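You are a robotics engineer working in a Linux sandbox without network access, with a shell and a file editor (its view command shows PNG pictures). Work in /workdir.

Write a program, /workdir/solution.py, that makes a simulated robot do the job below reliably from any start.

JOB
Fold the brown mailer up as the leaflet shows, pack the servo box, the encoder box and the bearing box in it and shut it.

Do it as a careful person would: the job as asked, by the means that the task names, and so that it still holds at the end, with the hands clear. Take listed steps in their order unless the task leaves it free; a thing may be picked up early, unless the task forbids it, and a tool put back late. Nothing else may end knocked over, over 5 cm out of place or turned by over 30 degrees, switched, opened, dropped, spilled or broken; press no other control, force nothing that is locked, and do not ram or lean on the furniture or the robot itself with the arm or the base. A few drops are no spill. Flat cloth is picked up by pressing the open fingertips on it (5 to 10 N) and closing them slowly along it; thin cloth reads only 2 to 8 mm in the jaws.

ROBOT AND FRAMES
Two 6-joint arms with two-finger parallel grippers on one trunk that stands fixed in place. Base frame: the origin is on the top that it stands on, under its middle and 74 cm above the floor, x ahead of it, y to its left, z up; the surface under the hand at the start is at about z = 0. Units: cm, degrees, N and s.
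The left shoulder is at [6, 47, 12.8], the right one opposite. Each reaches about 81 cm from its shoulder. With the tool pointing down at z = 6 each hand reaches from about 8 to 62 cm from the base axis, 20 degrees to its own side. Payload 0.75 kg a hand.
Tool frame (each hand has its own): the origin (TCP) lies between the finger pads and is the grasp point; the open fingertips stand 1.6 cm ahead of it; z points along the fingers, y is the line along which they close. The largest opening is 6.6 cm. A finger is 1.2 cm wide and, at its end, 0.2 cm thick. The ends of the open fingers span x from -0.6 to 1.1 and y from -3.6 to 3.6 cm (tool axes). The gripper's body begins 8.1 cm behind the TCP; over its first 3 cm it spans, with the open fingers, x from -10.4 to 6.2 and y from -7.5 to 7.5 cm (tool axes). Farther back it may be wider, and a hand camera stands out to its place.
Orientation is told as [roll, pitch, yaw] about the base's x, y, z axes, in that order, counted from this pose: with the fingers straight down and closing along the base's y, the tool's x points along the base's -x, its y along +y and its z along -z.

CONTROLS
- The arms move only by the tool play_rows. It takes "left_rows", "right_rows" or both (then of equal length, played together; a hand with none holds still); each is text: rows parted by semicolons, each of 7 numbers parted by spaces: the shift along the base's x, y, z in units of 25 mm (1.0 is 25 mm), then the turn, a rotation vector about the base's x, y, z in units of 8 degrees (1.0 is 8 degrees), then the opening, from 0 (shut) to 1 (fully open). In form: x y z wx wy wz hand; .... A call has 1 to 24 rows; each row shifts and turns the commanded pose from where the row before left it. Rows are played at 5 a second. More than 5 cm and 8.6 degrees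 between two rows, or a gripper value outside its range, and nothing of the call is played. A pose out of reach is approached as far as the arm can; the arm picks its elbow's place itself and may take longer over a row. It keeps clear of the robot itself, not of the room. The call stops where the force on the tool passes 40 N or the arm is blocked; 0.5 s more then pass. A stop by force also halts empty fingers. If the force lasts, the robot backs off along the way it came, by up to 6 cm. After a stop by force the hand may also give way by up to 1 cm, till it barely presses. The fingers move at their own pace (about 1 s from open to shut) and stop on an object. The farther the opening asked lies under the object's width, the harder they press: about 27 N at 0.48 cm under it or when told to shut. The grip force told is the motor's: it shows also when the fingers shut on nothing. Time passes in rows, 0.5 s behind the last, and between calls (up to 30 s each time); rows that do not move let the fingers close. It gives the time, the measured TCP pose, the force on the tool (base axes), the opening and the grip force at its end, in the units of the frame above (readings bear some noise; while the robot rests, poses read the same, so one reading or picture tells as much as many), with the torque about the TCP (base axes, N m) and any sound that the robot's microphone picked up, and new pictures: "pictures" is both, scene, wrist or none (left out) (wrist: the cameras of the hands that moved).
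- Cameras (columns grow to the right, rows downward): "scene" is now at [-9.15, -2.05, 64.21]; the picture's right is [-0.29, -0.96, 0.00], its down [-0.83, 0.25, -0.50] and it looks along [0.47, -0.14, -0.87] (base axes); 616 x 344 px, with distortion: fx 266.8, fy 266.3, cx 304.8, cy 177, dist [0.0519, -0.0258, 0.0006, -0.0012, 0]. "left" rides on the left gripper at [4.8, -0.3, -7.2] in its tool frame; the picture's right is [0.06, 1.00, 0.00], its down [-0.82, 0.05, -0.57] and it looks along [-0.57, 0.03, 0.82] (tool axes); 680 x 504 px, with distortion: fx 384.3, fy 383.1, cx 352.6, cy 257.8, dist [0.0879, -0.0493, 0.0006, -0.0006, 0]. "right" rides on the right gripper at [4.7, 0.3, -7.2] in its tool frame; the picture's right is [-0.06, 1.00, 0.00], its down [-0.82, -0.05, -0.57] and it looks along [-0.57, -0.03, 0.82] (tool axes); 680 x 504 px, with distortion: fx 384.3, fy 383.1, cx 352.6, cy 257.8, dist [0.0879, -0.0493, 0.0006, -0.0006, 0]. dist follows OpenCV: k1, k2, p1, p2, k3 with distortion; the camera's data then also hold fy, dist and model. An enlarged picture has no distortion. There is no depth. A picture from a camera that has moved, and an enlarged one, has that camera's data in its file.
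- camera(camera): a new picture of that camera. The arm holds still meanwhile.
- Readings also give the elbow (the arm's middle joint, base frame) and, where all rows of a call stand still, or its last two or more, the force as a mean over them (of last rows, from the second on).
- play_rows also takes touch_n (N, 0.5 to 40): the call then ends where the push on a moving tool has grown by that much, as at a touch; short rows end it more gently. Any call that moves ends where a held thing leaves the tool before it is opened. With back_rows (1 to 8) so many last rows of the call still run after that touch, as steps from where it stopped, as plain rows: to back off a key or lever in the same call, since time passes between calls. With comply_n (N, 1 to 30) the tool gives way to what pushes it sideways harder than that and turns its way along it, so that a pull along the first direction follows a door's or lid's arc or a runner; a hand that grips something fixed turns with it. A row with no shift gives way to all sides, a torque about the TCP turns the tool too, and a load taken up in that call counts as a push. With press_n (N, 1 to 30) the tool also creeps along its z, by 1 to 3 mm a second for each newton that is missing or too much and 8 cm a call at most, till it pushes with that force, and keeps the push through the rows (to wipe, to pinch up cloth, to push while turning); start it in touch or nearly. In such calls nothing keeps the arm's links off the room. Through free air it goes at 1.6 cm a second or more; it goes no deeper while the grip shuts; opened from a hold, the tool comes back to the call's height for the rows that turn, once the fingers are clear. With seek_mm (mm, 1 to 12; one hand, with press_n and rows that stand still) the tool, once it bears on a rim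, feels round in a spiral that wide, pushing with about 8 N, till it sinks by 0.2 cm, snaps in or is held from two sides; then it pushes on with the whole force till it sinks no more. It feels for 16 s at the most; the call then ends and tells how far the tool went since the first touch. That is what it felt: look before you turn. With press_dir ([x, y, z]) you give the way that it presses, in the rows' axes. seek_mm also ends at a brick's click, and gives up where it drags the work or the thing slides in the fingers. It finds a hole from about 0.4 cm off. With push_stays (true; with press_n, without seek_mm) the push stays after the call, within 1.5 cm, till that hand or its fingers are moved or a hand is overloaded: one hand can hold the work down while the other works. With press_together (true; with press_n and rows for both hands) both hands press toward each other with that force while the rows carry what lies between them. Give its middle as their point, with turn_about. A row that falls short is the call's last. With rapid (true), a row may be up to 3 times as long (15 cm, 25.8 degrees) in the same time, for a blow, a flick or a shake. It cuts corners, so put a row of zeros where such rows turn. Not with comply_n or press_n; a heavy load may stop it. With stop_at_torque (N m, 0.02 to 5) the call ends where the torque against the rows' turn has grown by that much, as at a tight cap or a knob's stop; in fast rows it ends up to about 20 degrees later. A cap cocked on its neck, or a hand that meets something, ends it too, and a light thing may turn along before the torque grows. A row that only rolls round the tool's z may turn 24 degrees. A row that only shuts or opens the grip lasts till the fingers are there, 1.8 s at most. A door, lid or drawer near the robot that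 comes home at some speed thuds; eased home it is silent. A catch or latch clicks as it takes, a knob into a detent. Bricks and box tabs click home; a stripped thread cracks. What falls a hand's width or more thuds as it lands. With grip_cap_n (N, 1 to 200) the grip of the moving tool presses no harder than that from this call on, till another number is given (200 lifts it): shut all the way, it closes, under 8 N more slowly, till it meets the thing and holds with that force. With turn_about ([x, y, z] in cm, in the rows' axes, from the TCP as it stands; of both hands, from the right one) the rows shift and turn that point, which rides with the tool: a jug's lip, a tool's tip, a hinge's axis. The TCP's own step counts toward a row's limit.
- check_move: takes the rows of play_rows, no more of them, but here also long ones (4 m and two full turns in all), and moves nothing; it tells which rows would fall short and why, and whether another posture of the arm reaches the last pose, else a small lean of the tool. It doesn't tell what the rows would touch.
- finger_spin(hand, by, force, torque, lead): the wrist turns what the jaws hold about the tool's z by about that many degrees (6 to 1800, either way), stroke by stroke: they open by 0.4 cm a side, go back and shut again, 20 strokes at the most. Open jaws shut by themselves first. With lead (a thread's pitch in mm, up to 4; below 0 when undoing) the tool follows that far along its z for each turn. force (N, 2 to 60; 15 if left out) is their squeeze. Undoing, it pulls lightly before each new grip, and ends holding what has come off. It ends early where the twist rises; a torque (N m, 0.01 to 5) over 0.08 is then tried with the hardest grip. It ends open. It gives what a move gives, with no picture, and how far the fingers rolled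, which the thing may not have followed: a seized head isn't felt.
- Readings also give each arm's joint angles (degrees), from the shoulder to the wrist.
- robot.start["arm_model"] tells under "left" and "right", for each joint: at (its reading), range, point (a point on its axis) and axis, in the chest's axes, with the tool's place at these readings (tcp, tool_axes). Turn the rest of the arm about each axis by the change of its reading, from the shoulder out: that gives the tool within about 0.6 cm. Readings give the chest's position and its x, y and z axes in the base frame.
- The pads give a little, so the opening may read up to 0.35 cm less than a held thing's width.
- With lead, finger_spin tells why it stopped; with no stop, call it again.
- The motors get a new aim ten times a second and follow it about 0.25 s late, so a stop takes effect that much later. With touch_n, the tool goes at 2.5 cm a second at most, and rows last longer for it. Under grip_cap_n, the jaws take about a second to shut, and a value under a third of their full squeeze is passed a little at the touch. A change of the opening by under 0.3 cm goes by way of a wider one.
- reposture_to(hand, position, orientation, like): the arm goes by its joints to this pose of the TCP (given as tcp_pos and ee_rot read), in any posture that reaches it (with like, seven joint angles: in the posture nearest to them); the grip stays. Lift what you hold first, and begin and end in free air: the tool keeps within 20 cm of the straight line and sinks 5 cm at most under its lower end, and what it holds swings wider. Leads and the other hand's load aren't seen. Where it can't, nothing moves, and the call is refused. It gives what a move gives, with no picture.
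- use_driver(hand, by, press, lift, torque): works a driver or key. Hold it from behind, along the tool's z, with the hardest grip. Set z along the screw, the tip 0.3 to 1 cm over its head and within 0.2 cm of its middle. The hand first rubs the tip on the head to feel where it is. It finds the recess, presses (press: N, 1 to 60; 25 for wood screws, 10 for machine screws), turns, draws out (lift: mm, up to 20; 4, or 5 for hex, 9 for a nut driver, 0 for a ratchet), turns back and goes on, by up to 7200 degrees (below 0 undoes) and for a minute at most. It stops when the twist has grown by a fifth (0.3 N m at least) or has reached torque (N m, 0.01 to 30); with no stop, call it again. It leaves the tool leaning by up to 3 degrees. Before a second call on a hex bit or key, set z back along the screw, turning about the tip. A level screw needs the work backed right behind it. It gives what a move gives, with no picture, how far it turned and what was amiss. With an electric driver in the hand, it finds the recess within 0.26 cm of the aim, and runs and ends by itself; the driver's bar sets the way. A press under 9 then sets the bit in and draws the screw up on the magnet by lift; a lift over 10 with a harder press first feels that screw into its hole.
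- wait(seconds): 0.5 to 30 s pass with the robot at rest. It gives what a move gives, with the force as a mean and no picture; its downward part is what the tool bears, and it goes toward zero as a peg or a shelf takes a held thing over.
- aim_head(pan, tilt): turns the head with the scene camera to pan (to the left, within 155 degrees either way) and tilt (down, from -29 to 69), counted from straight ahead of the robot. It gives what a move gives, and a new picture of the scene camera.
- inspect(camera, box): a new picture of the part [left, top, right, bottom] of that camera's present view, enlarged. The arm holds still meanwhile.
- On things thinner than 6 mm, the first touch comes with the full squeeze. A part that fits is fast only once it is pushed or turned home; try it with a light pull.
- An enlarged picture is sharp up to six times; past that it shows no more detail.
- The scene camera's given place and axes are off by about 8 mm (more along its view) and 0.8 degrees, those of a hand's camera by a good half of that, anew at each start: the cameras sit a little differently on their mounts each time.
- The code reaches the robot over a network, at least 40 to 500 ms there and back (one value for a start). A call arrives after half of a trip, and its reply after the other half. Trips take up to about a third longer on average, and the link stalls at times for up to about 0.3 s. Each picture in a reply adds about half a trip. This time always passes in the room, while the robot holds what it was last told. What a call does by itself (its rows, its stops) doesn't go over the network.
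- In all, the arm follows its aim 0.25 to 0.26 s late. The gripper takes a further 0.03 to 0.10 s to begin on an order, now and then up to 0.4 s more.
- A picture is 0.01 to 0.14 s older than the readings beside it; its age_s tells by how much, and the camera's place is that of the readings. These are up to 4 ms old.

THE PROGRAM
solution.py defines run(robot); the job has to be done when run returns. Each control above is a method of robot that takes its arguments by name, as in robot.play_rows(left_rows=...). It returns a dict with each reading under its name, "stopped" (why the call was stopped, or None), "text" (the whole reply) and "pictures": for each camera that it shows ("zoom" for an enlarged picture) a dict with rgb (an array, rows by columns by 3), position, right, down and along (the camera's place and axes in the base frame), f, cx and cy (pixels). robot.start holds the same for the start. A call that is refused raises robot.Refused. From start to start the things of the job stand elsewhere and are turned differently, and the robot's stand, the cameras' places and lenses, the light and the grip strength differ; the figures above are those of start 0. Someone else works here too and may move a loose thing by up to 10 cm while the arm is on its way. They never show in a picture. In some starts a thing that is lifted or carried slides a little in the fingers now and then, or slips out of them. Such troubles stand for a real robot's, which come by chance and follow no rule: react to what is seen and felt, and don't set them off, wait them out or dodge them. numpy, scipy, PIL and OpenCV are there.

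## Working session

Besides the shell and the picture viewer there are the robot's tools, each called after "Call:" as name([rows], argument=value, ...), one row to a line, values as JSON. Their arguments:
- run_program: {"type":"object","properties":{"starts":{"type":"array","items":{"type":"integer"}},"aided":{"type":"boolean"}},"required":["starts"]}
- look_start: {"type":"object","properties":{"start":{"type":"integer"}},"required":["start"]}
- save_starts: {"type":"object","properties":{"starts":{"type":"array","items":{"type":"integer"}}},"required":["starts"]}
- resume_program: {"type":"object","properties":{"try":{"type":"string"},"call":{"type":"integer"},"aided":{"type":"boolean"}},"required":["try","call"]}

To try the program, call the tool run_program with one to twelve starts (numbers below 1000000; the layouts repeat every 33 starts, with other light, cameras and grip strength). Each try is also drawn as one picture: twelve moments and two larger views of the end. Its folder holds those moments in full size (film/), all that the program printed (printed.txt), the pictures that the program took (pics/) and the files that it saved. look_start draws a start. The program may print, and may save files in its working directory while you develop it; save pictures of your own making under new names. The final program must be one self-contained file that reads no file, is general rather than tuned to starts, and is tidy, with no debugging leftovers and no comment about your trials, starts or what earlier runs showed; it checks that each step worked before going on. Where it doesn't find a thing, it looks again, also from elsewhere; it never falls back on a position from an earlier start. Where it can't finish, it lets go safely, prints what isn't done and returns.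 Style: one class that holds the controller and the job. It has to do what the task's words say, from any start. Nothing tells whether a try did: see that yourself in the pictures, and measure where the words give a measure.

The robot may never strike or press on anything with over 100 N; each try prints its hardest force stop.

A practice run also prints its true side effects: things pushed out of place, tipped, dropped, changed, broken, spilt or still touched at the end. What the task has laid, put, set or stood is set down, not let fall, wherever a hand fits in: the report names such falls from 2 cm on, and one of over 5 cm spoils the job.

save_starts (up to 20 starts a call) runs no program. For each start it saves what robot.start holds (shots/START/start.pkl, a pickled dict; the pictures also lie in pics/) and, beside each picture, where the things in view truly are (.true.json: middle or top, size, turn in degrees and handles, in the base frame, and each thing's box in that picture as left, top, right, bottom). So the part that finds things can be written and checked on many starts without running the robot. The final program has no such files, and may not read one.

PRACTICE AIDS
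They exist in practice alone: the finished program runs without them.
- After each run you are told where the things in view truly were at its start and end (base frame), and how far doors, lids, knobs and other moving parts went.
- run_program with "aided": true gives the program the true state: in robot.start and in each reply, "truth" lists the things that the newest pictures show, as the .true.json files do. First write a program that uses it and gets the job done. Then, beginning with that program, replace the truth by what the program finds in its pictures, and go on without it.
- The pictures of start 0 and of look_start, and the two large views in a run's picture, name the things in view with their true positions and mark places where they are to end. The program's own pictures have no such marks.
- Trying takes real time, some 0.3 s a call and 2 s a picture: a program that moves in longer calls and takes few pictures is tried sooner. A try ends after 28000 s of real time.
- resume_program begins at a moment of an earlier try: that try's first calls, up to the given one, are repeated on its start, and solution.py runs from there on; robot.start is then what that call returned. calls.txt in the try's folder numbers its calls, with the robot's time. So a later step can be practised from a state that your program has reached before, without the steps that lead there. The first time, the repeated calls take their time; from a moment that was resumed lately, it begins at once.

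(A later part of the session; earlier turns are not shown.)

```bash
cd /workdir && cat src/30_sight.py
```

```text
    # ---------------------------------------------------------------- seeing

    def look(self, camera, box=None):
        """Takes a picture, of a part of the camera's view if a box is given."""
        if box is None:
            return self.view(camera, self.call("camera", camera=camera)["pictures"][camera])
        return self.view(camera, self.call("inspect", camera=camera, box=box)["pictures"]["zoom"])

    def view(self, camera, picture):
        """A picture made ready for measuring, with the camera's place on its mount and the arms that it shows."""
        lens = np.array([[picture["f"], 0, picture["cx"]], [0, picture.get("fy", picture["f"]), picture["cy"]], [0, 0, 1]])
        rgb = picture["rgb"] if picture.get("dist") is None else cv2.undistort(picture["rgb"], lens, vec(*picture["dist"]))
        eye, axes = vec(*picture["position"]), np.column_stack([picture[key] for key in ("right", "down", "along")])
        view = SimpleNamespace(camera=camera, lens=lens, size=vec(*rgb.shape[1::-1]), maps=colour_maps(rgb), eye=eye,
                               axes=axes, joints={hand: (arm.q, arm.opening) for hand, arm in self.arms.items()})
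        if camera in HANDS:
            tcp, tool = forward(self.arms[camera], self.arms[camera].q)[:2]
            view.eye, view.axes = (eye - tcp) @ tool, tool.T @ axes
        return view

    def camera_pose(self, view):
        """Where the camera truly was, and its axes."""
        mount = self.mounts[view.camera]
        eye, axes = view.eye + view.axes @ mount[:3], view.axes @ from_rotvec(mount[3:])
        if view.camera not in HANDS:
            return eye, axes
        arm = self.arms[view.camera]
        tcp, tool = forward(arm, view.joints[view.camera][0] + arm.offsets)[:2]
        return tcp + tool @ eye, tool @ axes

    def project(self, view, points):
        eye, axes = self.camera_pose(view)
        seen = (points - eye) @ axes @ view.lens.T
        return seen[..., :2] / np.maximum(seen[..., 2:], 1e-3)

    def in_sight(self, view, points):
        """Which points lie in a picture and not behind the robot."""
        eye, pixels = self.camera_pose(view)[0], self.project(view, points)
        seen = np.all((pixels > 8) & (pixels < view.size - 8), axis=1)
        for hand, (q, opening) in view.joints.items():
            centres, radii = arm_spheres(self.arms[hand], q, opening)
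            seen &= ~behind(eye, points, centres, radii + (0.3 if hand == view.camera else 0.7))
        return seen & ~behind(eye, points, np.linspace(vec(0, 0, 0), vec(-9, 0, 30), 12), np.linspace(5, 3, 12))

    def match(self, view, state, reach):
        """Finds the visible rims of the mailer in a picture, up to so many pixels from where a state puts them."""
        rots, shifts = stacked_poses(state)
        eye = self.camera_pose(view)[0]
        normals, outs = rots[RIM_PANEL, :, 2], turned(rots[RIM_PANEL], RIM_OUT)
        places = turned(rots[RIM_PANEL], RIM_PLACE) + shifts[RIM_PANEL]
        aside = np.cross(np.cross(normals, outs), places - eye)
        aside *= (np.sign(dot(aside, outs)) / (np.linalg.norm(aside, axis=1) + 1e-9))[:, None]
        depth = np.linalg.norm(places - eye, axis=1)
        share, beyond = first_hit(eye, places + 0.55 * aside, rots, shifts)
        outline = np.isinf(share)
        seen = (first_hit(eye, places + 0.1 * aside, rots, shifts)[0] > 1 - 0.5 / depth) & self.in_sight(view, places)
        seen &= outline | (np.abs(dot(normals, rots[beyond, :, 2])) < 0.9)
        if seen.sum() < 10:
            return None
        face = (outline * np.sign(dot(normals, aside)) * CARD / 2)[seen, None]
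        panels, local, outline = RIM_PANEL[seen], RIM_PLACE[seen] + face * Z, outline[seen]
        places = places[seen] + face * normals[seen]
        pixels = self.project(view, places)
        across = (self.project(view, places + 0.05 * np.cross(normals, outs)[seen]) - pixels) @ [[0, 1], [-1, 0]]
        across *= (np.sign(dot(across, self.project(view, places + 0.05 * aside[seen]) - pixels))
                   / (np.linalg.norm(across, axis=1) + 1e-9))[:, None]
        offsets = np.arange(-reach - 2, reach + 2.1, 0.5)
        lines = pixels[:, None] + offsets[:, None] * across[:, None]
        brown, light = (sample(view.maps[name], lines) for name in ("brown", "light"))
        steps = np.where(outline[:, None], (brown[:, :-8] - brown[:, 8:]) / 0.2,
                         np.abs(light[:, :-8] - light[:, 8:]) / 0.15 * (np.minimum(brown[:, :-8], brown[:, 8:]) > 0.3))
        best = (steps * (1 - 0.3 * np.abs(offsets[4:-4]) / reach)).argmax(1)
        miss, found = offsets[best + 4], steps[np.arange(len(best)), best] > 1
        lines = pixels[:, None] + (miss[:, None] + np.arange(-3.5, 3.6, 0.5))[..., None] * across[:, None]
        fall = np.maximum(-np.diff(sample(view.maps["warmth"], lines)), 0.01) ** 2
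        miss = miss + outline * (fall @ np.arange(-3.25, 3.3, 0.5)) / fall.sum(1)
        close = found & (np.abs(miss) < 1.5 + 0.12 * view.lens[0, 0] / depth[seen])
        return SimpleNamespace(view=view, panels=panels[found], local=local[found], across=across[found],
                               pixels=(pixels + miss[:, None] * across)[found], weight=np.where(outline, 1, 0.4)[found],
                               score=np.where(outline, 2.0 * close - 1, 0.7 * close - 0.25).sum(),
                               support=close[outline].sum() / max(outline.sum(), 1))

    def fit(self, views, state, unknowns, reaches=(28, 20, 12, 6, 4)):
        """Adjusts unknowns, each (holder, key, expected value, spread), till the mailer's rims match the views."""
        def misses():
            rots, shifts = stacked_poses(state)
            return np.concatenate([dot(self.project(m.view, turned(rots[m.panels], m.local) + shifts[m.panels])
                                       - m.pixels, m.across) for m in matches])

        for reach in reaches:
            matches = [m for m in (self.match(view, state, reach) for view in views) if m]
            if not matches:
                return -np.inf, 0.0
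            miss, weight, slopes = misses(), np.concatenate([m.weight for m in matches]) / 9, []
            for holder, key, _, spread in unknowns:
                holder[key] += 0.01 * spread
                slopes.append((misses() - miss) / 0.01)
                holder[key] -= 0.01 * spread
            slopes, step = np.array(slopes), np.zeros(len(unknowns))
            strain = vec(*((holder[key] - expected) / spread for holder, key, expected, spread in unknowns))
            for scale in reach * vec(0.6, 0.4, 0.3, 0.25, 0.25):
                weighted = slopes * weight / (1 + ((miss + step @ slopes) / scale) ** 2)
                step = np.linalg.solve(weighted @ slopes.T + np.eye(len(step)), -weighted @ miss - strain)
            for (holder, key, _, spread), change in zip(unknowns, step):
                holder[key] += change * spread
        return sum(m.score for m in matches), np.mean([m.support for m in matches])

    def best_state(self, views, guesses, spreads):
        """Of several guesses at the mailer's state, each fitted to the views, the best, and how well it fits."""
        fits = []
        for guess in guesses:
            state = {**self.state, **guess}
            unknowns = [(state, key, state[key], spread) for key, spread in spreads.items()]
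            fits.append((*self.fit(views, state, unknowns), state))
        _, support, state = max(fits, key=lambda fit: fit[0])
        return state, support

    def plan_view(self, view, name, middle, yaw, height, half, cell):
        """A colour map as it would look from straight above: rows along a frame's y, columns along its x."""
        y, x = np.meshgrid(*(np.arange(-round(size / cell), round(size / cell) + 1) * cell for size in half[::-1]),
                           indexing="ij")
        points = np.stack([x, y, 0 * x], axis=-1) @ turn(Z, yaw).T + vec(*middle[:2], height)
        pixels = self.project(view, points)
        return sample(view.maps[name], pixels), points, np.all((pixels > 0) & (pixels < view.size), axis=2)

    def spot_blank(self, view):
        """Finds the flat blank in a view of the table."""
        brown, points, seen = self.plan_view(view, "brown", (15, 0), 0, CARD, (32, 60), 0.5)
        card = cv2.morphologyEx(((brown > 0.3) & seen).astype(np.uint8), cv2.MORPH_OPEN, np.ones((7, 7)))
        count, labels, stats, _ = cv2.connectedComponentsWithStats(card)
        if count < 2:
            return self.state, 0.0
        middle = points[labels == 1 + stats[1:, cv2.CC_STAT_AREA].argmax()].mean(0)
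        guesses = [dict(x=middle[0] + 4 * cos(yaw), y=middle[1] + 4 * sin(yaw), yaw=yaw) for yaw in range(-180, 180, 15)]
        return self.best_state([view], guesses, dict(x=10, y=10, yaw=30))

    def spot_edge(self, view):
        """How far ahead the table's front edge lies, or None if a view does not show it."""
        light, points, seen = self.plan_view(view, "light", (40, 0), 0, 0, (16, 52), 0.1)
        brown = self.plan_view(view, "brown", (40, 0), 0, 0, (16, 52), 0.1)[0]
        values = np.exp(light)
        rise = (values[:, 8:] - values[:, :-8]) * (seen & (brown < 0.2))[:, :-8]
        rise *= (light[:, 8:] - light[:, :-8] > 0.25) & (brown[:, 8:] < 0.2)
        best = rise.argmax(1)
        marks = points[np.arange(len(best)), best + 4][rise.max(1) > 0]
        if len(marks) < 150:
            return None
        ahead = marks[(cdist(marks[:, :1], marks[:, :1]) < 0.4).sum(1).argmax(), 0]
        near = np.abs(marks[:, 0] - ahead) < 0.6
        return np.median(marks[near, 0]) if near.sum() > 150 else None

    def spot_box(self, view, name, middle, half, floor=0.0):
        """The place and turn of a small box that lies within a half length and width of a point, or None."""
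        box = BOXES[name]
        tint, points, seen = self.plan_view(view, box.colour, middle, 0, floor + box.height, half, 0.25)
        tint = cv2.blur(np.clip(tint, 0, 0.5) * seen, (9, 9))
        templates = label_template(box.length, box.width, 0.12)
        for _ in range(3):
            if tint.max() < 0.09:
                break
            peak = points[np.unravel_index(tint.argmax(), tint.shape)]

            def placed(yaw):
                maps = [self.plan_view(view, key, peak, yaw, peak[2], (7.5, 5.5), 0.12) for key in ("light", box.colour)]
                likeness = sum(cv2.matchTemplate(image, template, cv2.TM_CCOEFF_NORMED) / 2
                               for image, template in zip((maps[0][0], np.clip(maps[1][0], 0, 0.4)), templates))
                cell = np.add(np.unravel_index(likeness.argmax(), likeness.shape), np.array(templates[0].shape) // 2)
                return likeness.max(), maps[0][1][tuple(cell)], yaw

            rough = max(map(placed, range(0, 360, 10)), key=lambda result: result[0])[2]
            likeness, place, yaw = max(map(placed, rough + np.arange(-7, 8)), key=lambda result: result[0])
            if likeness > 0.55:
                return SimpleNamespace(place=place * vec(1, 1, 0), yaw=yaw, likeness=likeness)
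            tint[np.linalg.norm(points - peak, axis=2) < 5] = 0
        return None

    def camera_unknowns(self, camera):
        """What is not known of a camera's place: the errors of its mount and of the joints that carry it."""
        if camera == "scene":
            return [(self.mounts[camera], i, 0.0, spread) for i, spread in enumerate((0.8, 0.8, 1.2, 0.8, 0.8, 0.8))]
        return ([(self.mounts[camera], i, 0.0, spread) for i, spread in enumerate((0.3, 0.3, 0.4, 0.5, 0.5, 0.5))]
                + [(self.arms[camera].offsets, i, 0.0, spread) for i, spread in enumerate((1, 1, 1, 2.5, 2.5, 2.5))])

    def fit_hand(self, views):
        """Fits a hand's errors to its pictures of the flat blank, from several guesses at its newest picture's aim."""
        hand = views[-1].camera
        mount, offsets = self.mounts[hand], self.arms[hand].offsets
        before, fits = (mount.copy(), offsets.copy()), []
        for tilt, pan in [(0, 0)] if len(views) > 2 else [(a, b) for a in (0, -6, 6) for b in (0, -6, 6)]:
            mount[:], offsets[:] = before[0] + vec(0, 0, 0, tilt, pan, 0), before[1]
            fits.append((*self.fit(views, self.state, self.camera_unknowns(hand), (40, 30, 20, 12, 8)),
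                         mount.copy(), offsets.copy()))
        _, _, mount[:], offsets[:] = max(fits, key=lambda fit: fit[0])

    def look_at(self, points):
        """Takes a picture of the part of the scene camera's view that holds given points."""
        pixels = self.project(self.overview, points)
        middle = (pixels.min(0) + pixels.max(0)) / 2
        half = np.minimum(np.maximum(np.ptp(pixels, axis=0) / 2 + 22, (130, 73)), self.overview.size / 2)
        middle = np.clip(middle, half, self.overview.size - half)
        return self.look("scene", [int(value) for value in (*(middle - half), *(middle + half))])

    def rim(self):
        rots, shifts = stacked_poses(self.state)
        return turned(rots[RIM_PANEL], RIM_PLACE) + shifts[RIM_PANEL]

    def viewpoint(self, hand, target, direction, distance, roll):
        """The pose that puts a hand's camera at a distance from a target, which then shows above the fingertips."""
        tool = leaning(direction, turn(direction, roll) @ -Z) @ turn(Y, 20)
        return target + distance * direction + tool @ (TIP * Z - self.cameras[hand].eye), tool

    def peer(self, hand, target, directions, distance):
        """Takes a picture of a target with a hand's camera, from the easiest of several directions."""
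        poses = [self.viewpoint(hand, target, unit(direction), distance, roll)
                 for direction in directions for roll in range(-150, 181, 30)]
        here = self.goal(hand)[1]
        self.go(hand, *max(poses, key=lambda pose: min(self.ease(hand, *pose, FULL_OPENING), 4)
                           - np.linalg.norm(to_rotvec(pose[1] @ here.T)) / 200), FULL_OPENING)
        return self.look(hand)

    def locate(self, angles=None, others=(), hand=None, target=None):
        """Measures where the mailer stands, and the angles named, each given with its expected value and spread.

        Other guesses may be given beside the expected one. With a hand, that one's camera looks at a target too.
        """
        angles = angles or {}
        self.state.update({name: expected for name, (expected, _) in angles.items()})
        spreads = {"x": 4, "y": 4, "yaw": 12, **{name: spread for name, (_, spread) in angles.items()}}
        views = []
        if hand:
            ways = [self.way(x, SIDES[hand] * y, z) for x, y, z in ((0.5, 0.6, 0.8), (0.3, 0.7, 0.8), (0.6, 0.45, 0.7))]
            views.append(self.peer(hand, target, ways, 26))
        views.append(self.look_at(self.rim()))
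        state, support = self.best_state(views, [{}, *others], spreads)
        if support < 0.7:
            state, support = self.search(views + [self.look("scene")], [{}, *others], spreads)
        if support < 0.5:
            raise RuntimeError("the mailer is not seen as it should be")
        self.state = state

    def search(self, views, guesses, spreads):
        """Looks for the mailer all round the place where it was."""
        moves = [dict(x=self.state["x"] + x, y=self.state["y"] + y, yaw=self.state["yaw"] + yaw)
                 for x in (0, -6, 6) for y in (0, -6, 6) for yaw in (0, -20, 20)]
        state, _ = self.best_state(views[-1:], [{**guess, **move} for guess in guesses for move in moves], spreads)
        place = {key: state[key] for key in ("x", "y", "yaw")}
        return self.best_state(views, [state] + [{**guess, **place} for guess in guesses], spreads)

    def find_blank(self):
        """Turns the head to the table and finds the flat blank on it."""
        self.cameras = {hand: self.view(hand, self.robot.start["pictures"][hand]) for hand in HANDS}
        self.overview = self.view("scene", self.call("aim_head", pan=0, tilt=69)["pictures"]["scene"])
        for _ in range(3):
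            self.state, _ = self.spot_blank(self.overview)
            place = [(self.state, key, self.state[key], 5) for key in ("x", "y", "yaw")]
            support = self.fit([self.overview], self.state, place + self.camera_unknowns("scene"), (8, 4, 4))[1]
            for hand in HANDS:
                self.stand_by(hand)
            if support > 0.6:
                return
            self.overview = self.look("scene")
        raise RuntimeError("the flat mailer is not found")

    def calibration_poses(self, hand, count):
        """Easy poses with the wrist at very different angles, from which a hand's camera sees much of the blank."""
        random, rim, poses, joints = np.random.default_rng(1), self.rim(), [], []
        for _ in range(2000):
            target = self.at(random.uniform(-8, 10), SIDES[hand] * random.uniform(-6, 16), 0)
            bearing, tilt = random.uniform(0, 360), random.uniform(5, 50)
            direction = vec(sin(tilt) * cos(bearing), sin(tilt) * sin(bearing), cos(tilt))
            tip, tool = self.viewpoint(hand, target, direction, random.uniform(22, 30), random.uniform(0, 360))
            if tip[2] > 10 and self.ease(hand, tip, tool, FULL_OPENING) > 1.5:
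                q = self.posture(hand, tip, tool)
                view = SimpleNamespace(**{**vars(self.cameras[hand]), "joints": {hand: (q, FULL_OPENING)}})
                if self.room(hand, FULL_OPENING)(q) > 5 and self.in_sight(view, rim).sum() > 330:
                    poses.append((tip, tool))
                    joints.append(q * vec(2, 2, 1.5, 1, 1.5, 0.6))
            if len(poses) == 6 * count:
                break
        chosen = [int(np.argmax([tip[2] for tip, _ in poses]))]
        while len(chosen) < count:
            chosen.append(cdist(joints, np.array(joints)[chosen]).min(1).argmax())
        return [poses[i] for i in chosen[:1] + sorted(chosen[1:], key=lambda i: joints[i][3])]

    def calibrate(self):
        """Finds the errors of both arms' joints and of all cameras' mounts from pictures of the flat blank."""
        views = [self.look_at(self.rim())]
        for hand in HANDS:
            own = []
            for pose in self.calibration_poses(hand, 9):
                self.go(hand, *pose, FULL_OPENING)
                own.append(self.look(hand))
                self.fit_hand(own)
            self.stand_by(hand)
            views += own
        views.append(self.look_at(self.rim()))
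        unknowns = [(self.state, key, self.state[key], 5) for key in ("x", "y", "yaw")]
        unknowns += [unknown for camera in self.mounts for unknown in self.camera_unknowns(camera)]
        self.fit(views, self.state, unknowns, (12, 8, 5, 4, 4))
        supports = [getattr(self.match(view, self.state, 4), "support", 0) for view in views]
        self.edge = self.spot_edge(views[-1]) or self.spot_edge(self.look("scene")) or self.edge
        return np.percentile(supports, 15) > 0.7 and self.edge < 45
```

```bash
cd /workdir && cat src/40_skills.py
```

```text
    # ---------------------------------------------------------------- handling the mailer

    def way(self, *direction):
        """A direction of the mailer's frame in the base frame."""
        return turn(Z, self.state["yaw"]) @ vec(*direction)

    def at(self, *place):
        """A place of the mailer's frame in the base frame."""
        return vec(self.state["x"], self.state["y"], 0) + self.way(*place)

    def slant(self, hand, bearing, elevation, roll):
        """Tool axes with the wrist at a bearing (from the mailer's front toward the hand's side) and an elevation."""
        flat = self.way(cos(bearing), SIDES[hand] * sin(bearing), 0)
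        shaft, up = cos(elevation) * flat + sin(elevation) * Z, cos(elevation) * Z - sin(elevation) * flat
        return leaning(shaft, turn(shaft, SIDES[hand] * roll) @ up)

    def upright(self, hand, tip):
        """Tool axes that point down at a place, leaning toward the shoulder as far as the reach asks."""
        toward = (self.arms[hand].points[1] - tip) * vec(1, 1, 0)
        lean = np.interp(np.linalg.norm(toward), (20, 60), (-10, 35))
        return leaning(cos(lean) * Z + sin(lean) * unit(toward), X)

    def ensure(self, what, done, act, measure, tries=3):
        """Acts and measures till something is done. After a mishap the hands draw back first."""
        for _ in range(tries):
            if done():
                return
            try:
                act()
            except RuntimeError as trouble:
                print(f"{what}: {trouble}")
                self.let_go()
            measure()
        if not done():
            raise RuntimeError(f"could not {what}")

    def let_go(self):
        """Sets down what the hands carry, frees the card and draws both hands clear."""
        for hand, arm in sorted(self.arms.items(), key=lambda item: item[1].pressing):
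            for _ in range(2):
                try:
                    if arm.loaded:
                        self.set_down_anywhere(hand)
                    if arm.asked < 0.1 < arm.opening - 0.1 and not arm.pressing:
                        self.move(hand, (None, None, 3))
                    if self.room(hand, arm.opening)(arm.q) < 2:
                        self.back_out(hand)
                    break
                except RuntimeError as trouble:
                    print(f"drawing the {hand} hand back: {trouble}")

    def press(self, poses, force, height, give=1.2):
        """Sets shut fingertips down on places, from a height, and presses.

        A soft arm creeps outward as it presses, so the hand is drawn in by some way as the force grows.
        """
        for hand, (place, tool) in poses.items():
            place = place + (0.6 * abs(tool[2, 0]) + 0.2 * abs(tool[2, 1])) * Z
            self.go(hand, place + height * Z, tool, 0)
            self.move(hand, (place + 1.5 * Z,), free=True)
            self.move(hand, (place + 0.6 * Z,), step=0.5, free=True)
        tips, reached = {hand: self.goal(hand)[0] for hand in poses}, 0
        for push, count in ((6, 4), (0.7 * force, 3), (force, 4)):
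            paths = {}
            for hand, tip in tips.items():
                inward = give / force * unit((self.arms[hand].points[1] - tip) * vec(1, 1, 0))
                paths[hand] = self.line(hand, [(tip + inward * n,) for n in np.linspace(reached, push, count + 1)[1:]])
                self.arms[hand].pressing = True
            self.play(paths, press_n=push, press_dir=DOWN, push_stays=push == force)
            reached = push

    def pin(self, hand, spot, tool, height):
        """Holds the mailer down at a spot with one hand, unless it does so already."""
        arm = self.arms[hand]
        if arm.pin == spot:
            return
        for name in HANDS:
            if self.arms[name].pressing:
                self.stand_by(name)
        self.press({hand: (self.at(*spot, CARD), tool)}, 20, height)
        arm.pin = spot
        self.locate()

    def stands_at(self, x, y, yaw, within):
        miss = vec(self.state["x"] - x, (self.state["y"] - y) / 2, (self.state["yaw"] - yaw) / 4)
        return np.abs(miss).max() < within

    def drag(self, spots, x, y):
        """Slides the mailer to a place under pressing fingertips. Two hands also turn it square to the table."""
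        places = {hand: self.at(*spot, CARD) for hand, spot in spots.items()}
        self.press({hand: (place, self.upright(hand, place)) for hand, place in places.items()}, 12, 5, give=0.7)
        for _ in range(3):
            yaw = 0.0 if len(spots) == 2 else self.state["yaw"]
            paths, start = {}, dict(self.state)
            count = 2 * max(abs(x - start["x"]), abs(y - start["y"]), abs(yaw - start["yaw"]) / 4, 1.5)
            for hand, spot in spots.items():
                lag, tips = self.goal(hand)[0] - self.at(*spot, 0), []
                for share in steps(0, 1, 1 / count):
                    middle = (1 - share) * self.at(0, 0, 0) + share * vec(x, y, 0)
                    tips.append(middle + turn(Z, (1 - share) * start["yaw"] + share * yaw) @ vec(*spot, 0) + lag)
                paths[hand] = self.line(hand, [(tip, self.upright(hand, tip)) for tip in tips], step=9)
            self.play(paths, press_n=12, press_dir=DOWN)
            self.state.update(x=x, y=y, yaw=yaw)
            self.locate(others=[start])
            if self.stands_at(x, y, yaw, 0.5):
                break
        for hand in spots:
            self.back_out(hand, 4)

    def carry(self, x, y, yaw, within=0.8, hand="right"):
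        """Brings the mailer to a place by its front wall."""
        side = SIDES[hand]

        def act():
            self.stand_by(OTHER[hand])
            if self.arms[hand].pressing:
                self.back_out(hand)
            along = side * (1 if self.state[f"{hand} wing"] > 30 else 4)
            tool = leaning(self.way(0, side * sin(22), cos(22)), self.way(0, -side, 0))
            grip = self.at(WALL_X, along, 3.8)
            above = grip + self.way(7 * cos(self.state["front"]), 0, 4.5)
            self.go(hand, above + 3.5 * Z, tool, 4.5)
            self.move(hand, (above,), free=True)
            self.move(hand, (grip,), step=1)
            self.move(hand, (grip, tool, 0))
            if not 0.05 < self.arms[hand].opening < 0.8:
                raise RuntimeError("the front wall is not between the fingers")
            self.locate()
            rot = turn(Z, yaw - self.state["yaw"])
            grip = vec(x, y, 0.1) + rot @ (grip - self.at(0, 0, 0))
            self.move(hand, (grip, rot @ tool), step=1)
            self.state.update(x=x, y=y, yaw=yaw)
            self.move(hand, (None, None, 4))
            self.move(hand, (grip + 6 * Z,), (grip + self.way(2, 0, 8),), step=1.5)

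        self.ensure("move the mailer", lambda: self.stands_at(x, y, yaw, within), act, self.locate)

    def overfold(self, hand, pose_at, start, angle, seconds, measure=None):
        """Pushes a panel round to an angle, adds what the soft arm falls short by, and holds it there."""
        self.move(hand, *map(pose_at, steps(start, angle, 7)), step=1)
        if measure:
            measure()
        asked, angles = angle, np.arange(angle - 40, angle + 20)
        for _ in range(4):
            tip = self.pose(hand)[0]
            short = angle - min(angles, key=lambda a: np.linalg.norm(pose_at(a)[0] - tip))
            if short < 2 or asked >= angle + 24:
                break
            further = min(asked + short + 1, angle + 24)
            self.move(hand, *map(pose_at, steps(asked, further, 3)), step=1)
            asked = further
        self.call("wait", seconds=seconds)
        self.move(hand, *map(pose_at, steps(asked, 68, 10)), step=1.5)

    def round_crease(self, wall, radius, angle, y):
        """The place just outside the front or back wall when it stands at an angle."""
        outward = WALL_X + radius * cos(angle) + 0.55 * sin(angle)
        return self.at(outward if wall == "front" else -outward, y, CARD / 2 + radius * sin(angle) - 0.55 * cos(angle))

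    # ---------------------------------------------------------------- front and back wall

    def square_up(self, x, y):
        """Brings the flat blank to a place, square to the table."""
        self.ensure("lay the blank square at the table's edge", lambda: self.stands_at(x, y, 0, 1),
                    lambda: self.drag({"left": (-1.5, 12.5), "right": (-1.5, -8.5)}, x, y), self.locate)

    def scoop_pose(self, y, z):
        """The open left hand with its lower fingertip at a place beside the back wall's ear."""
        tool = leaning(self.way(0, cos(31), sin(31)), self.way(-1, 0, 0))
        return self.at(-11.6, y, z) + FULL_OPENING / 2 * tool[:, 1] * np.sign(tool[2, 1]), tool, FULL_OPENING

    def fork_pose(self, angle):
        """The open left hand round the back wall's end, with its lower finger behind the wall."""
        inward, upward = between(angle, (14, 31, 0), (30, 23, 0), (45, 13, 4), (60, 2, 8), (75, -3, 12), (90, -5, 14),
                                 (110, -15, 16), (125, -24, 14))
        up, inside = self.way(-cos(angle), 0, sin(angle)), self.way(sin(angle), 0, cos(angle))
        tool = leaning(cos(upward) * (self.way(0, cos(inward), 0) + sin(inward) * inside) + sin(upward) * up, up)
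        gap = 0.15 + max(0, 2 * np.tan(np.radians(inward - 5)))
        lower = self.at(-WALL_X, 8.5, CARD / 2) + 5.9 * up - gap * inside
        return lower + FULL_OPENING / 2 * tool[:, 1] * np.sign(tool[:, 1] @ inside), tool, FULL_OPENING

    def lift_back_wall(self):
        """Tips the blank over the table's edge, gets a finger under its rear and swings the back wall up."""
        self.square_up(self.edge - 4.5, WALL_WORK_Y)
        self.go("left", *self.scoop_pose(21, 12), bend=-1)
        self.move("left", self.scoop_pose(19.5, 3), free=True)
        self.move("left", self.scoop_pose(18, 0.7), step=1, free=True)
        place = self.at(9, 2, 0.45)
        self.go("right", place + 8 * Z, leaning(self.way(0.3, -0.45, 0.83), self.way(1, 0.2, 0)), 0)
        self.move("right", (place + Z,), free=True)
        wanted = place[2] - (place[0] - self.edge) * np.tan(np.radians(11))
        depth = wanted - 0.2
        for _ in range(4):
            self.move("right", (vec(*place[:2], depth),), step=0.3)
            miss = self.pose("right")[0][2] - wanted
            if miss < 0.1:
                break
            depth -= min(0.6, 1.5 * miss)
        self.move("left", self.scoop_pose(12.5, 0.7), step=0.7)
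        self.move("right", (place + Z,), step=0.4)
        self.move("right", (place + 4 * Z,), free=True)
        self.state["back"] = 12
        self.pin("right", (0, 4), leaning(self.way(0.55, -0.45, 0.7), self.way(1, 0.5, 0)), 3)
        self.move("left", self.fork_pose(14), step=0.7)
        self.move("left", *map(self.fork_pose, steps(14, 120, 5)), step=1)
        self.call("wait", seconds=20)
        self.move("left", *map(self.fork_pose, steps(120, 52, 10)), step=1.5)
        tip = self.goal("left")[0]
        self.move("left", (tip + self.way(0, 12, 1.5),), (tip + self.way(-6, 16, 8),), free=True)
        self.back_out("right", 3)

    def back_wall_pose(self, angle):
        """The shut left hand behind the back wall."""
        *shaft, housing, y = between(angle, (52, -0.25, 0.95, 0.2, -0.2, 9.3), (65, -0.3, 0.94, 0.15, -0.3, 9.3),
                                     (78, -0.4, 0.9, 0.15, -0.5, 9.3), (90, -0.55, 0.8, 0.2, -0.5, 9),
                                     (100, -0.65, 0.7, 0.3, -0.3, 6), (112, -0.65, 0.65, 0.4, 0, 2),
                                     (140, -0.55, 0.62, 0.55, 0, 2))
        return self.round_crease("back", 6.5, angle, y), leaning(self.way(*shaft), self.way(housing, 0, 1)), 0

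    def fold_back_wall(self, angle):
        """Folds the raised back wall far over, from behind."""
        if self.state["x"] > self.edge - 8:
            self.drag({"right": (0, 0)}, self.edge - 9.6, WALL_WORK_Y)
        self.pin("right", (2.5, -16), self.slant("right", 80, 48, 30), 4)
        start = self.state["back"] - 10
        tip, tool, _ = self.back_wall_pose(start)
        self.go("left", tip + self.way(0, 13, 2), tool, 0, bend=-1)
        self.move("left", (tip + self.way(0, 10, 0),), free=True)
        self.move("left", (tip,), step=1.5)
        self.overfold("left", self.back_wall_pose, start, angle, 25, lambda: self.locate({"back": (angle - 12, 10)}))
        tip = self.goal("left")[0]
        self.move("left", (tip + self.way(-2, 10, 0),), (tip + self.way(-2, 16, 3),), free=True)

    def front_wall_pose(self, angle):
        """The shut right hand before the front wall."""
        shaft = between(angle, (80, 0.5, -0.7, 0.52), (100, 0.45, -0.6, 0.66))
        return self.round_crease("front", 5.6, angle, 8.5), leaning(self.way(*shaft), self.way(0, 1, 1)), 0

    def fold_front_wall(self, angle):
        """Hooks the front wall from below where it overhangs the table, and folds it far over."""
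        self.pin("left", (-1.5, 16.3), self.slant("left", 85, 58, 90), 5)
        start = max(self.state["front"] - 25, 0)
        tip, tool, _ = self.front_wall_pose(start)
        if start < 15:
            self.go("right", self.at(15.8, 8.5, 8), tool, 0)
            self.move("right", (self.at(15.8, 8.5, 0),), (self.at(15.3, 8.5, -2.8),), free=True)
            self.move("right", (self.at(12.6, 8.5, -2.5),), (self.at(12.3, 8.5, 0),), step=0.5)
        else:
            self.go("right", tip + self.way(4, -2, 3), tool, 0)
        self.overfold("right", self.front_wall_pose, start, angle, 25, lambda: self.locate({"front": (angle - 12, 1)}))
        self.back_out("right", 8)

    def raise_walls(self):
        """Step 2 of the leaflet: the back wall and the front wall stand up."""
        def measure_back(expected):
            ears = {f"{hand} back ear": (-15 * (expected > 70), 15) for hand in HANDS}
            self.locate({"back": (expected, 20), **ears}, [dict(back=angle) for angle in (0, 25, 45, 65, 80, 100)])

        def measure_front():
            ears = {f"{hand} front ear": (-20, 15) for hand in HANDS}
            self.locate({"front": (88, 20), **ears}, [dict(front=angle) for angle in (0, 30, 55, 75, 100)],
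                        "right", self.at(6, -7, 3))

        self.ensure("lift the back wall", lambda: self.state["back"] > 35, self.lift_back_wall, lambda: measure_back(55))
        for wall, fold, measure in (("back", self.fold_back_wall, lambda: measure_back(88)),
                                    ("front", self.fold_front_wall, measure_front)):
            angles = iter((153, 159, 163))
            self.ensure(f"fold the {wall} wall up", lambda: self.state[wall] > 84, lambda: fold(next(angles)), measure)

    # ---------------------------------------------------------------- ears and side walls

    def fold_ear(self, hand, wall):
        """Folds one ear far in, pushing it from the side."""
        name, side, ahead = f"{hand} {wall} ear", SIDES[hand], 1 if wall == "front" else -1
        leans, start = self.state[wall], min(self.state[name], 0) - 24

        def pose_at(angle):
            state = {**self.state, name: angle, wall: np.interp(angle, (0, 40, 100, 150), (leans, 90, 90, 84))}
            bearing = np.interp(angle, (-60, -20, 20, 90, 150), (55, 65, 70, 85, 105) if ahead > 0 else (110, 100, 95, 85, 62))
            return on_panel(state, name, ahead * (WALL_X + 3), side * (EAR_Y + 5), -0.7), self.slant(hand, bearing, 40, 90), 0

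        tip, tool, _ = pose_at(start)
        outward = self.way(-ahead * sin(start + 24), side * cos(start + 24), 0)
        self.go(hand, tip + 4 * outward + 8 * Z, tool, 0)
        self.move(hand, (tip + 4 * outward + Z,), (tip + 3 * outward,), free=True)
        self.move(hand, (tip,), step=1)
        self.overfold(hand, pose_at, start, 150, 20)
        tip = self.goal(hand)[0]
        self.move(hand, (tip + self.way(0, 4 * side, 2),), (tip + self.way(0, 8 * side, 8),), free=True)
        self.state[name] = 90

    def pin_floor(self, hand):
        self.pin(hand, (0.5, 4 * SIDES[hand]), self.slant(hand, 60, 72, 135), 11)

    def measure_end(self, hand):
        """Measures the walls and the ears at one end of the mailer."""
        ears = [f"{hand} {wall} ear" for wall in WALLS]
        self.locate({**{wall: (self.state[wall], 10) for wall in WALLS}, **{ear: (self.state[ear], 20) for ear in ears}},
                    [{ear: angle} for ear in ears for angle in (-40, -10, 30, 60, 90)], hand, self.at(0, 10 * SIDES[hand], 3))

    def fold_ears(self):
        """Step 3 of the leaflet: the four ears turn in."""
        def fold(hand):
            self.pin_floor(OTHER[hand])
            for wall in WALLS:
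                if self.state[f"{hand} {wall} ear"] < 65:
                    self.fold_ear(hand, wall)

        self.carry(self.edge - 4.2, 0, 3, within=1.5)
        for hand in HANDS:
            self.ensure(f"fold the {hand} ears in", lambda: all(self.state[f"{hand} {wall} ear"] > 65 for wall in WALLS),
                        lambda: fold(hand), lambda: self.measure_end(hand))

    def square_wall(self, wall):
        """Pushes the front or back wall upright again, after its ears have pulled it outward."""
        ahead = 1 if wall == "front" else -1
        tool = self.slant("right", 65, 35, 90) if wall == "front" else self.slant("right", 100, 20, -30)
        self.go("right", self.at(ahead * 10.5, -19, 10 if wall == "front" else 7), tool, 0)
        self.move("right", (self.at(ahead * 10.5, -14, 5),), (self.at(ahead * 10.5, -9.3, 5),), free=True)
        self.move("right", (self.at(ahead * 6.9, -9.3, 5),), step=0.5)
        self.call("wait", seconds=10)
        self.move("right", (self.at(ahead * 10, -9.3, 5),), step=0.3)
        self.move("right", (self.at(ahead * 10, -14, 5),), (self.at(ahead * 8, -22, 8),), free=True)
        self.state[wall] = 90

    def side_pose(self, hand, angle):
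        """The shut hand outside a side wall that is still straight."""
        radius, x, bearing, elevation = between(angle, (0, 13.4, 5.2, 50, 25), (25, 13.2, 4.5, 55, 22),
                                                (50, 12.3, 2.5, 80, 15), (70, 11, 1, 90, 15), (90, 9.6, 1, 90, 15))
        y, z = SIDE_Y + radius * cos(angle) + 0.4 * sin(angle), CARD / 2 + radius * sin(angle) - 0.4 * cos(angle)
        return self.at(x, SIDES[hand] * y, z), self.slant(hand, bearing, elevation, 90), 0

    def roll_pose(self, hand, angle):
        """One finger keeps the outer wall upright while the other turns the inner wall over by an angle."""
        top = vec(SIDE_Y - 0.66 * sin(angle / 2), 7.48 + 0.66 * cos(angle / 2))
        inner = top + 4.5 * vec(-sin(angle), cos(angle)) + 0.2 * vec(cos(angle), sin(angle))
        elevation = np.interp(angle, (0, 45, 90, 120, 135), (14, 32, 62, 84, 90))
        opening = np.clip((11 - inner[0]) / sin(elevation), 0, 6.5)
        y, z = inner + opening / 2 * vec(sin(elevation), -cos(elevation))
        return self.at(1, SIDES[hand] * y, z), self.slant(hand, 90, elevation, 90), opening

    def roll_side(self, hand):
        """Raises a side wall, rolls its inner half over the ears and presses its tabs into the floor."""
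        side, other = SIDES[hand], OTHER[hand]
        self.carry(self.edge - 4.2, 0, -3 * side)
        self.pin(other, (1, -3 * side), self.slant(other, 60, 80, 150), 12)
        raised, rolled = self.state[f"{hand} outer"], self.state[f"{hand} top"] + self.state[f"{hand} inner"]
        if rolled > 50:
            start = min(rolled - 40, 90)
            tip, tool, opening = self.roll_pose(hand, start)
            self.go(hand, tip + self.way(0, 9 * side, 1), tool, opening)
        else:
            if raised < 30:
                self.go(hand, self.at(9, 27 * side, 8), self.side_pose(hand, 0)[1], 0)
                self.move(hand, (self.at(9, 27 * side, 0),), (self.at(8.3, 26.5 * side, -2.6),), free=True)
                self.move(hand, (self.at(5.3, 24.3 * side, -2.6),), (self.at(5.2, 24.2 * side, 0),), step=0.6)
            else:
                self.go(hand, *self.side_pose(hand, raised - 15))
            self.move(hand, *(self.side_pose(hand, a) for a in steps(raised - 15 if raised >= 30 else 0, 80, 5)), step=1.2)
            start = 0
            tip, tool, opening = self.roll_pose(hand, start)
            self.move(hand, *[(tip + self.way(0, 1.5 * side, 0), tool, opening)] * 2, step=1)
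        self.move(hand, (tip,), *(self.roll_pose(hand, angle) for angle in steps(start, 145, 5)), step=1)
        tool = self.slant(hand, 90, 90, 90)
        self.move(hand, (self.at(1, 9.3 * side, 1.5), tool, 3.9), step=0.5)
        self.move(hand, *((self.at(1, y * side, z), tool, opening) for y, z, opening in
                          ((9.7, 1.6, 3), (10.1, 1.7, 2), (10.4, 1.9, 1), (10.5, 2, 0), (10.5, 2, 0))), step=0.3)
        self.move(hand, (self.at(1, 10.5 * side, 0.7),), (self.at(1, 10.5 * side, 1.5),), step=0.2)
        for opening in (0.6, 1.0, 1.4, 4):
            self.move(hand, (None, None, opening))
        self.move(hand, (self.at(1.5, 10.5 * side, 7),), (self.at(2.5, 10.5 * side, 10),), free=True)
        self.state.update({f"{hand} outer": 90, f"{hand} top": 80, f"{hand} inner": 98})
        self.stand_by(other)
        self.locate()
        self.lock_side(hand)

    def lock_side(self, hand):
        """Presses on a rolled side wall's top, which clicks its tabs home."""
        self.press({hand: (self.at(2, 10.4 * SIDES[hand], 7.75), self.slant(hand, 60, 82, 150))}, 10, 2.5, give=0.6)
        self.back_out(hand, 3)

    def measure_side(self, hand):
        names = [f"{hand} {part}" for part in ("outer", "top", "inner")]
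        guesses = [dict(zip(names, angles)) for angles in ((0, 0, 0), (40, 0, 0), (45, 25, 25), (55, 55, 60), (80, 65, 80))]
        self.locate(dict(zip(names, ((90, 15), (82, 8), (97, 15)))), guesses, hand, self.at(0, 11 * SIDES[hand], 4))

    def raise_sides(self):
        """Steps 4 and 5 of the leaflet: the side walls stand up, and roll over the ears till their tabs lock."""
        self.pin_floor("left")
        for wall in ("front", "back"):
            self.square_wall(wall)
        self.measure_end("right")
        for hand in ("right", "left"):
            clicks = self.clicks

            def is_rolled():
                return self.state[f"{hand} outer"] > 84 and self.state[f"{hand} top"] + self.state[f"{hand} inner"] > 168

            self.ensure(f"lock the {hand} side wall", lambda: is_rolled() and self.clicks >= clicks + 2,
                        lambda: self.lock_side(hand) if is_rolled() else self.roll_side(hand),
                        lambda: self.measure_side(hand), tries=4)
        self.state.update({name: 90 for name in PANELS if name.endswith("ear")}, front=90, back=91)

    # ---------------------------------------------------------------- the lid

    def wing_pose(self, hand, angle):
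        """The open hand beside the lid, with its front fingertip outside a wing that stands at an angle."""
        x, y, opening = between(angle, (-25, -2.5, 5, 6.6), (0, 2.6, 5, 6.6), (30, 4.8, 4.2, 6.6), (60, 5.6, 2.2, 6.6),
                                (90, 5, -0.4, 6.4), (120, 4.3, -2.6, 5), (150, 2.6, -4, 3.1), (180, 0.4, -4.7, 1))
        tool = self.slant(hand, np.interp(angle, (0, 90), (100, 90)), 20, 180)
        forward_way = tool[:, 1] * np.sign(tool[:, 1] @ self.way(1, 0, 0))
        return self.at(x - WALL_X, SIDES[hand] * (WING_Y + y), 13) - opening / 2 * forward_way, tool, opening

    def fold_wing(self, hand, angle):
        outward = self.way(0, SIDES[hand], 0)
        tip, tool, _ = self.wing_pose(hand, -25)
        self.go(hand, tip + 6 * outward + 2 * Z, tool, FULL_OPENING)
        self.move(hand, (tip + 3 * outward,), free=True)
        self.move(hand, (tip,), *(self.wing_pose(hand, a) for a in steps(-25, angle, 10)), step=1)
        self.call("wait", seconds=20)
        self.move(hand, *(self.wing_pose(hand, a) for a in steps(angle, 70, 10)), step=1)
        tip = self.goal(hand)[0]
        self.move(hand, (tip + 4 * outward,), (tip + 8 * outward + 3 * Z,), free=True)

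    def tuck_pose(self, angle, opening=0, distance=0):
        """The right hand on the tuck flap, or a distance back from it, when the flap stands at an angle."""
        state = {**self.state, "tuck": angle}
        rot = panel_pose(state, "tuck")[0]
        shaft = rot @ unit([-1, -1, 0])
        return on_panel(state, "tuck", TUCK_X - 1.3, -5) + distance * shaft, leaning(shaft, -rot[:, 0]), opening

    def fold_tuck(self):
        start = self.state["tuck"]
        self.go("right", *self.tuck_pose(start, 4, 12))
        self.move("right", self.tuck_pose(start, 4, 8), free=True)
        self.move("right", self.tuck_pose(start, 4), step=1.2)
        self.move("right", (None, None, 0))
        self.move("right", *map(self.tuck_pose, steps(start, 112, 5)), step=1)
        self.call("wait", seconds=10)
        self.move("right", *map(self.tuck_pose, steps(112, 62, 5)), step=1)
        self.move("right", (None, None, 3))
        self.move("right", self.tuck_pose(62, 3, 11), step=1.5)

    def fold_lid_flaps(self):
        """Step 6 of the leaflet: the lid's two wings and its tuck flap turn in."""
        def steady(hand):
            if hand == "left":
                self.carry(27, -4, -20, within=2)
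                self.pin("right", (2, -1), self.slant("right", 60, 80, 150), 12)
            else:
                self.carry(26, 2, 20, within=2)
                self.pin("left", (2, 4.5), self.slant("left", 30, 76, 150), 10)

        def fold_wing(hand):
            name, angles = f"{hand} wing", iter((155, 163, 170))
            self.ensure(f"fold the {name} in", lambda: self.state[name] > 88.5,
                        lambda: (steady(hand), self.fold_wing(hand, next(angles))),
                        lambda: self.locate({name: (93, 15), "lid": (0, 3)}, [{name: angle} for angle in (0, 40, 70, 85, 105)],
                                            hand, self.at(-2, 9 * SIDES[hand], 14)))

        fold_wing("left")
        self.ensure("fold the tuck flap", lambda: self.state["tuck"] > 45, lambda: (steady("right"), self.fold_tuck()),
                    lambda: self.locate({"tuck": (60, 20), "lid": (0, 3)}, [dict(tuck=angle) for angle in (0, 30, 80)]))
        fold_wing("right")

    def corner_pose(self, lid, tuck, slope=None, on_lid=False):
        """The right hand astride the tuck's crease, one fingertip on the lid and one on the tuck.

        With a slope for the line between the fingertips, the hand is wide open and only one of them touches.
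        """
        state = {**self.state, "back": 90, "lid": lid, "tuck": tuck}
        rear, front = on_panel(state, "lid", TUCK_X + 4.3, 0, -0.25), on_panel(state, "tuck", TUCK_X - 4.3, 0, -0.25)
        span = front - rear if slope is None else FULL_OPENING * self.way(cos(slope), 0, sin(slope))
        right = self.way(0, -1, 0)
        tool = leaning(cos(14) * np.cross(right, unit(span)) + sin(14) * right, -right)
        return (rear + span / 2 if on_lid else front - span / 2), tool, min(np.linalg.norm(span), FULL_OPENING)

    def lower_lid(self):
        """With the left hand behind the mailer, the right one bends the tuck in, leads it inside and presses the lid home."""
        self.carry(*PACKING_PLACE, within=1.5)
        stop = self.at(-7.1, 0, 4.5)
        self.go("left", stop + self.way(-3.5, 12, 3), self.slant("left", 122, 26, 95), 0)
        self.move("left", (stop + self.way(-2, 3, 0),), (stop + self.way(-1.2, 0, 0),), free=True)
        self.move("left", (stop,), step=0.4)
        self.locate()
        lid, tuck = self.state["lid"], self.state["tuck"]
        tip, tool, opening = self.corner_pose(lid, tuck, 0)
        self.go("right", tip + 4.5 * Z, tool, opening)
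        self.move("right", (tip + 2 * Z,), free=True)
        lag = np.zeros(3)
        for leg in ([(lid, tuck, 0), (4, 70, 0), (8, 78, 0), (14, 85, 0), (20, 90, 0)], [(27, 93, 0), (35, 95, 0), (42, 97, -1)],
                    [(45, 102), (48, 110), (50, 116)], [(54, 117), (57, 117)], [(61, 117), (66, 114)],
                    [(68, 110, -24, True), (71, 105, -12, True), (76, 100, -2, True)], [(85, 95, 6, True), (95, 90, 10, True)]):
            poses = [self.corner_pose(*angles) for angles in leg]
            self.move("right", *((tip + lag, tool, opening) for tip, tool, opening in poses), step=0.6)
            lag += 0.6 * (poses[-1][0] - self.pose("right")[0])
        self.call("wait", seconds=20)
        self.move("right", (self.goal("right")[0] + 3 * Z,), step=0.3)
        self.state.update(lid=91, tuck=89)
        self.back_out("right", 6)
        self.move("left", (stop + self.way(-2, 3, 0),), (stop + self.way(-3.5, 12, 3),), free=True)

    def shut(self):
        """Step 7 of the leaflet: the lid shuts with its wings and its tuck inside."""
        def measure():
            self.stand_by("left")
            guesses = [dict(lid=lid, tuck=tuck) for lid, tuck in ((0, 62), (20, 65), (38, 68), (56, 55), (70, 102), (80, 97))]
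            self.locate({"lid": (91, 15), "tuck": (89, 15)}, guesses, "right", self.at(3, -3, 7))

        self.ensure("shut the lid", lambda: self.state["lid"] > 86 and self.state["tuck"] > 80, self.lower_lid, measure)
```

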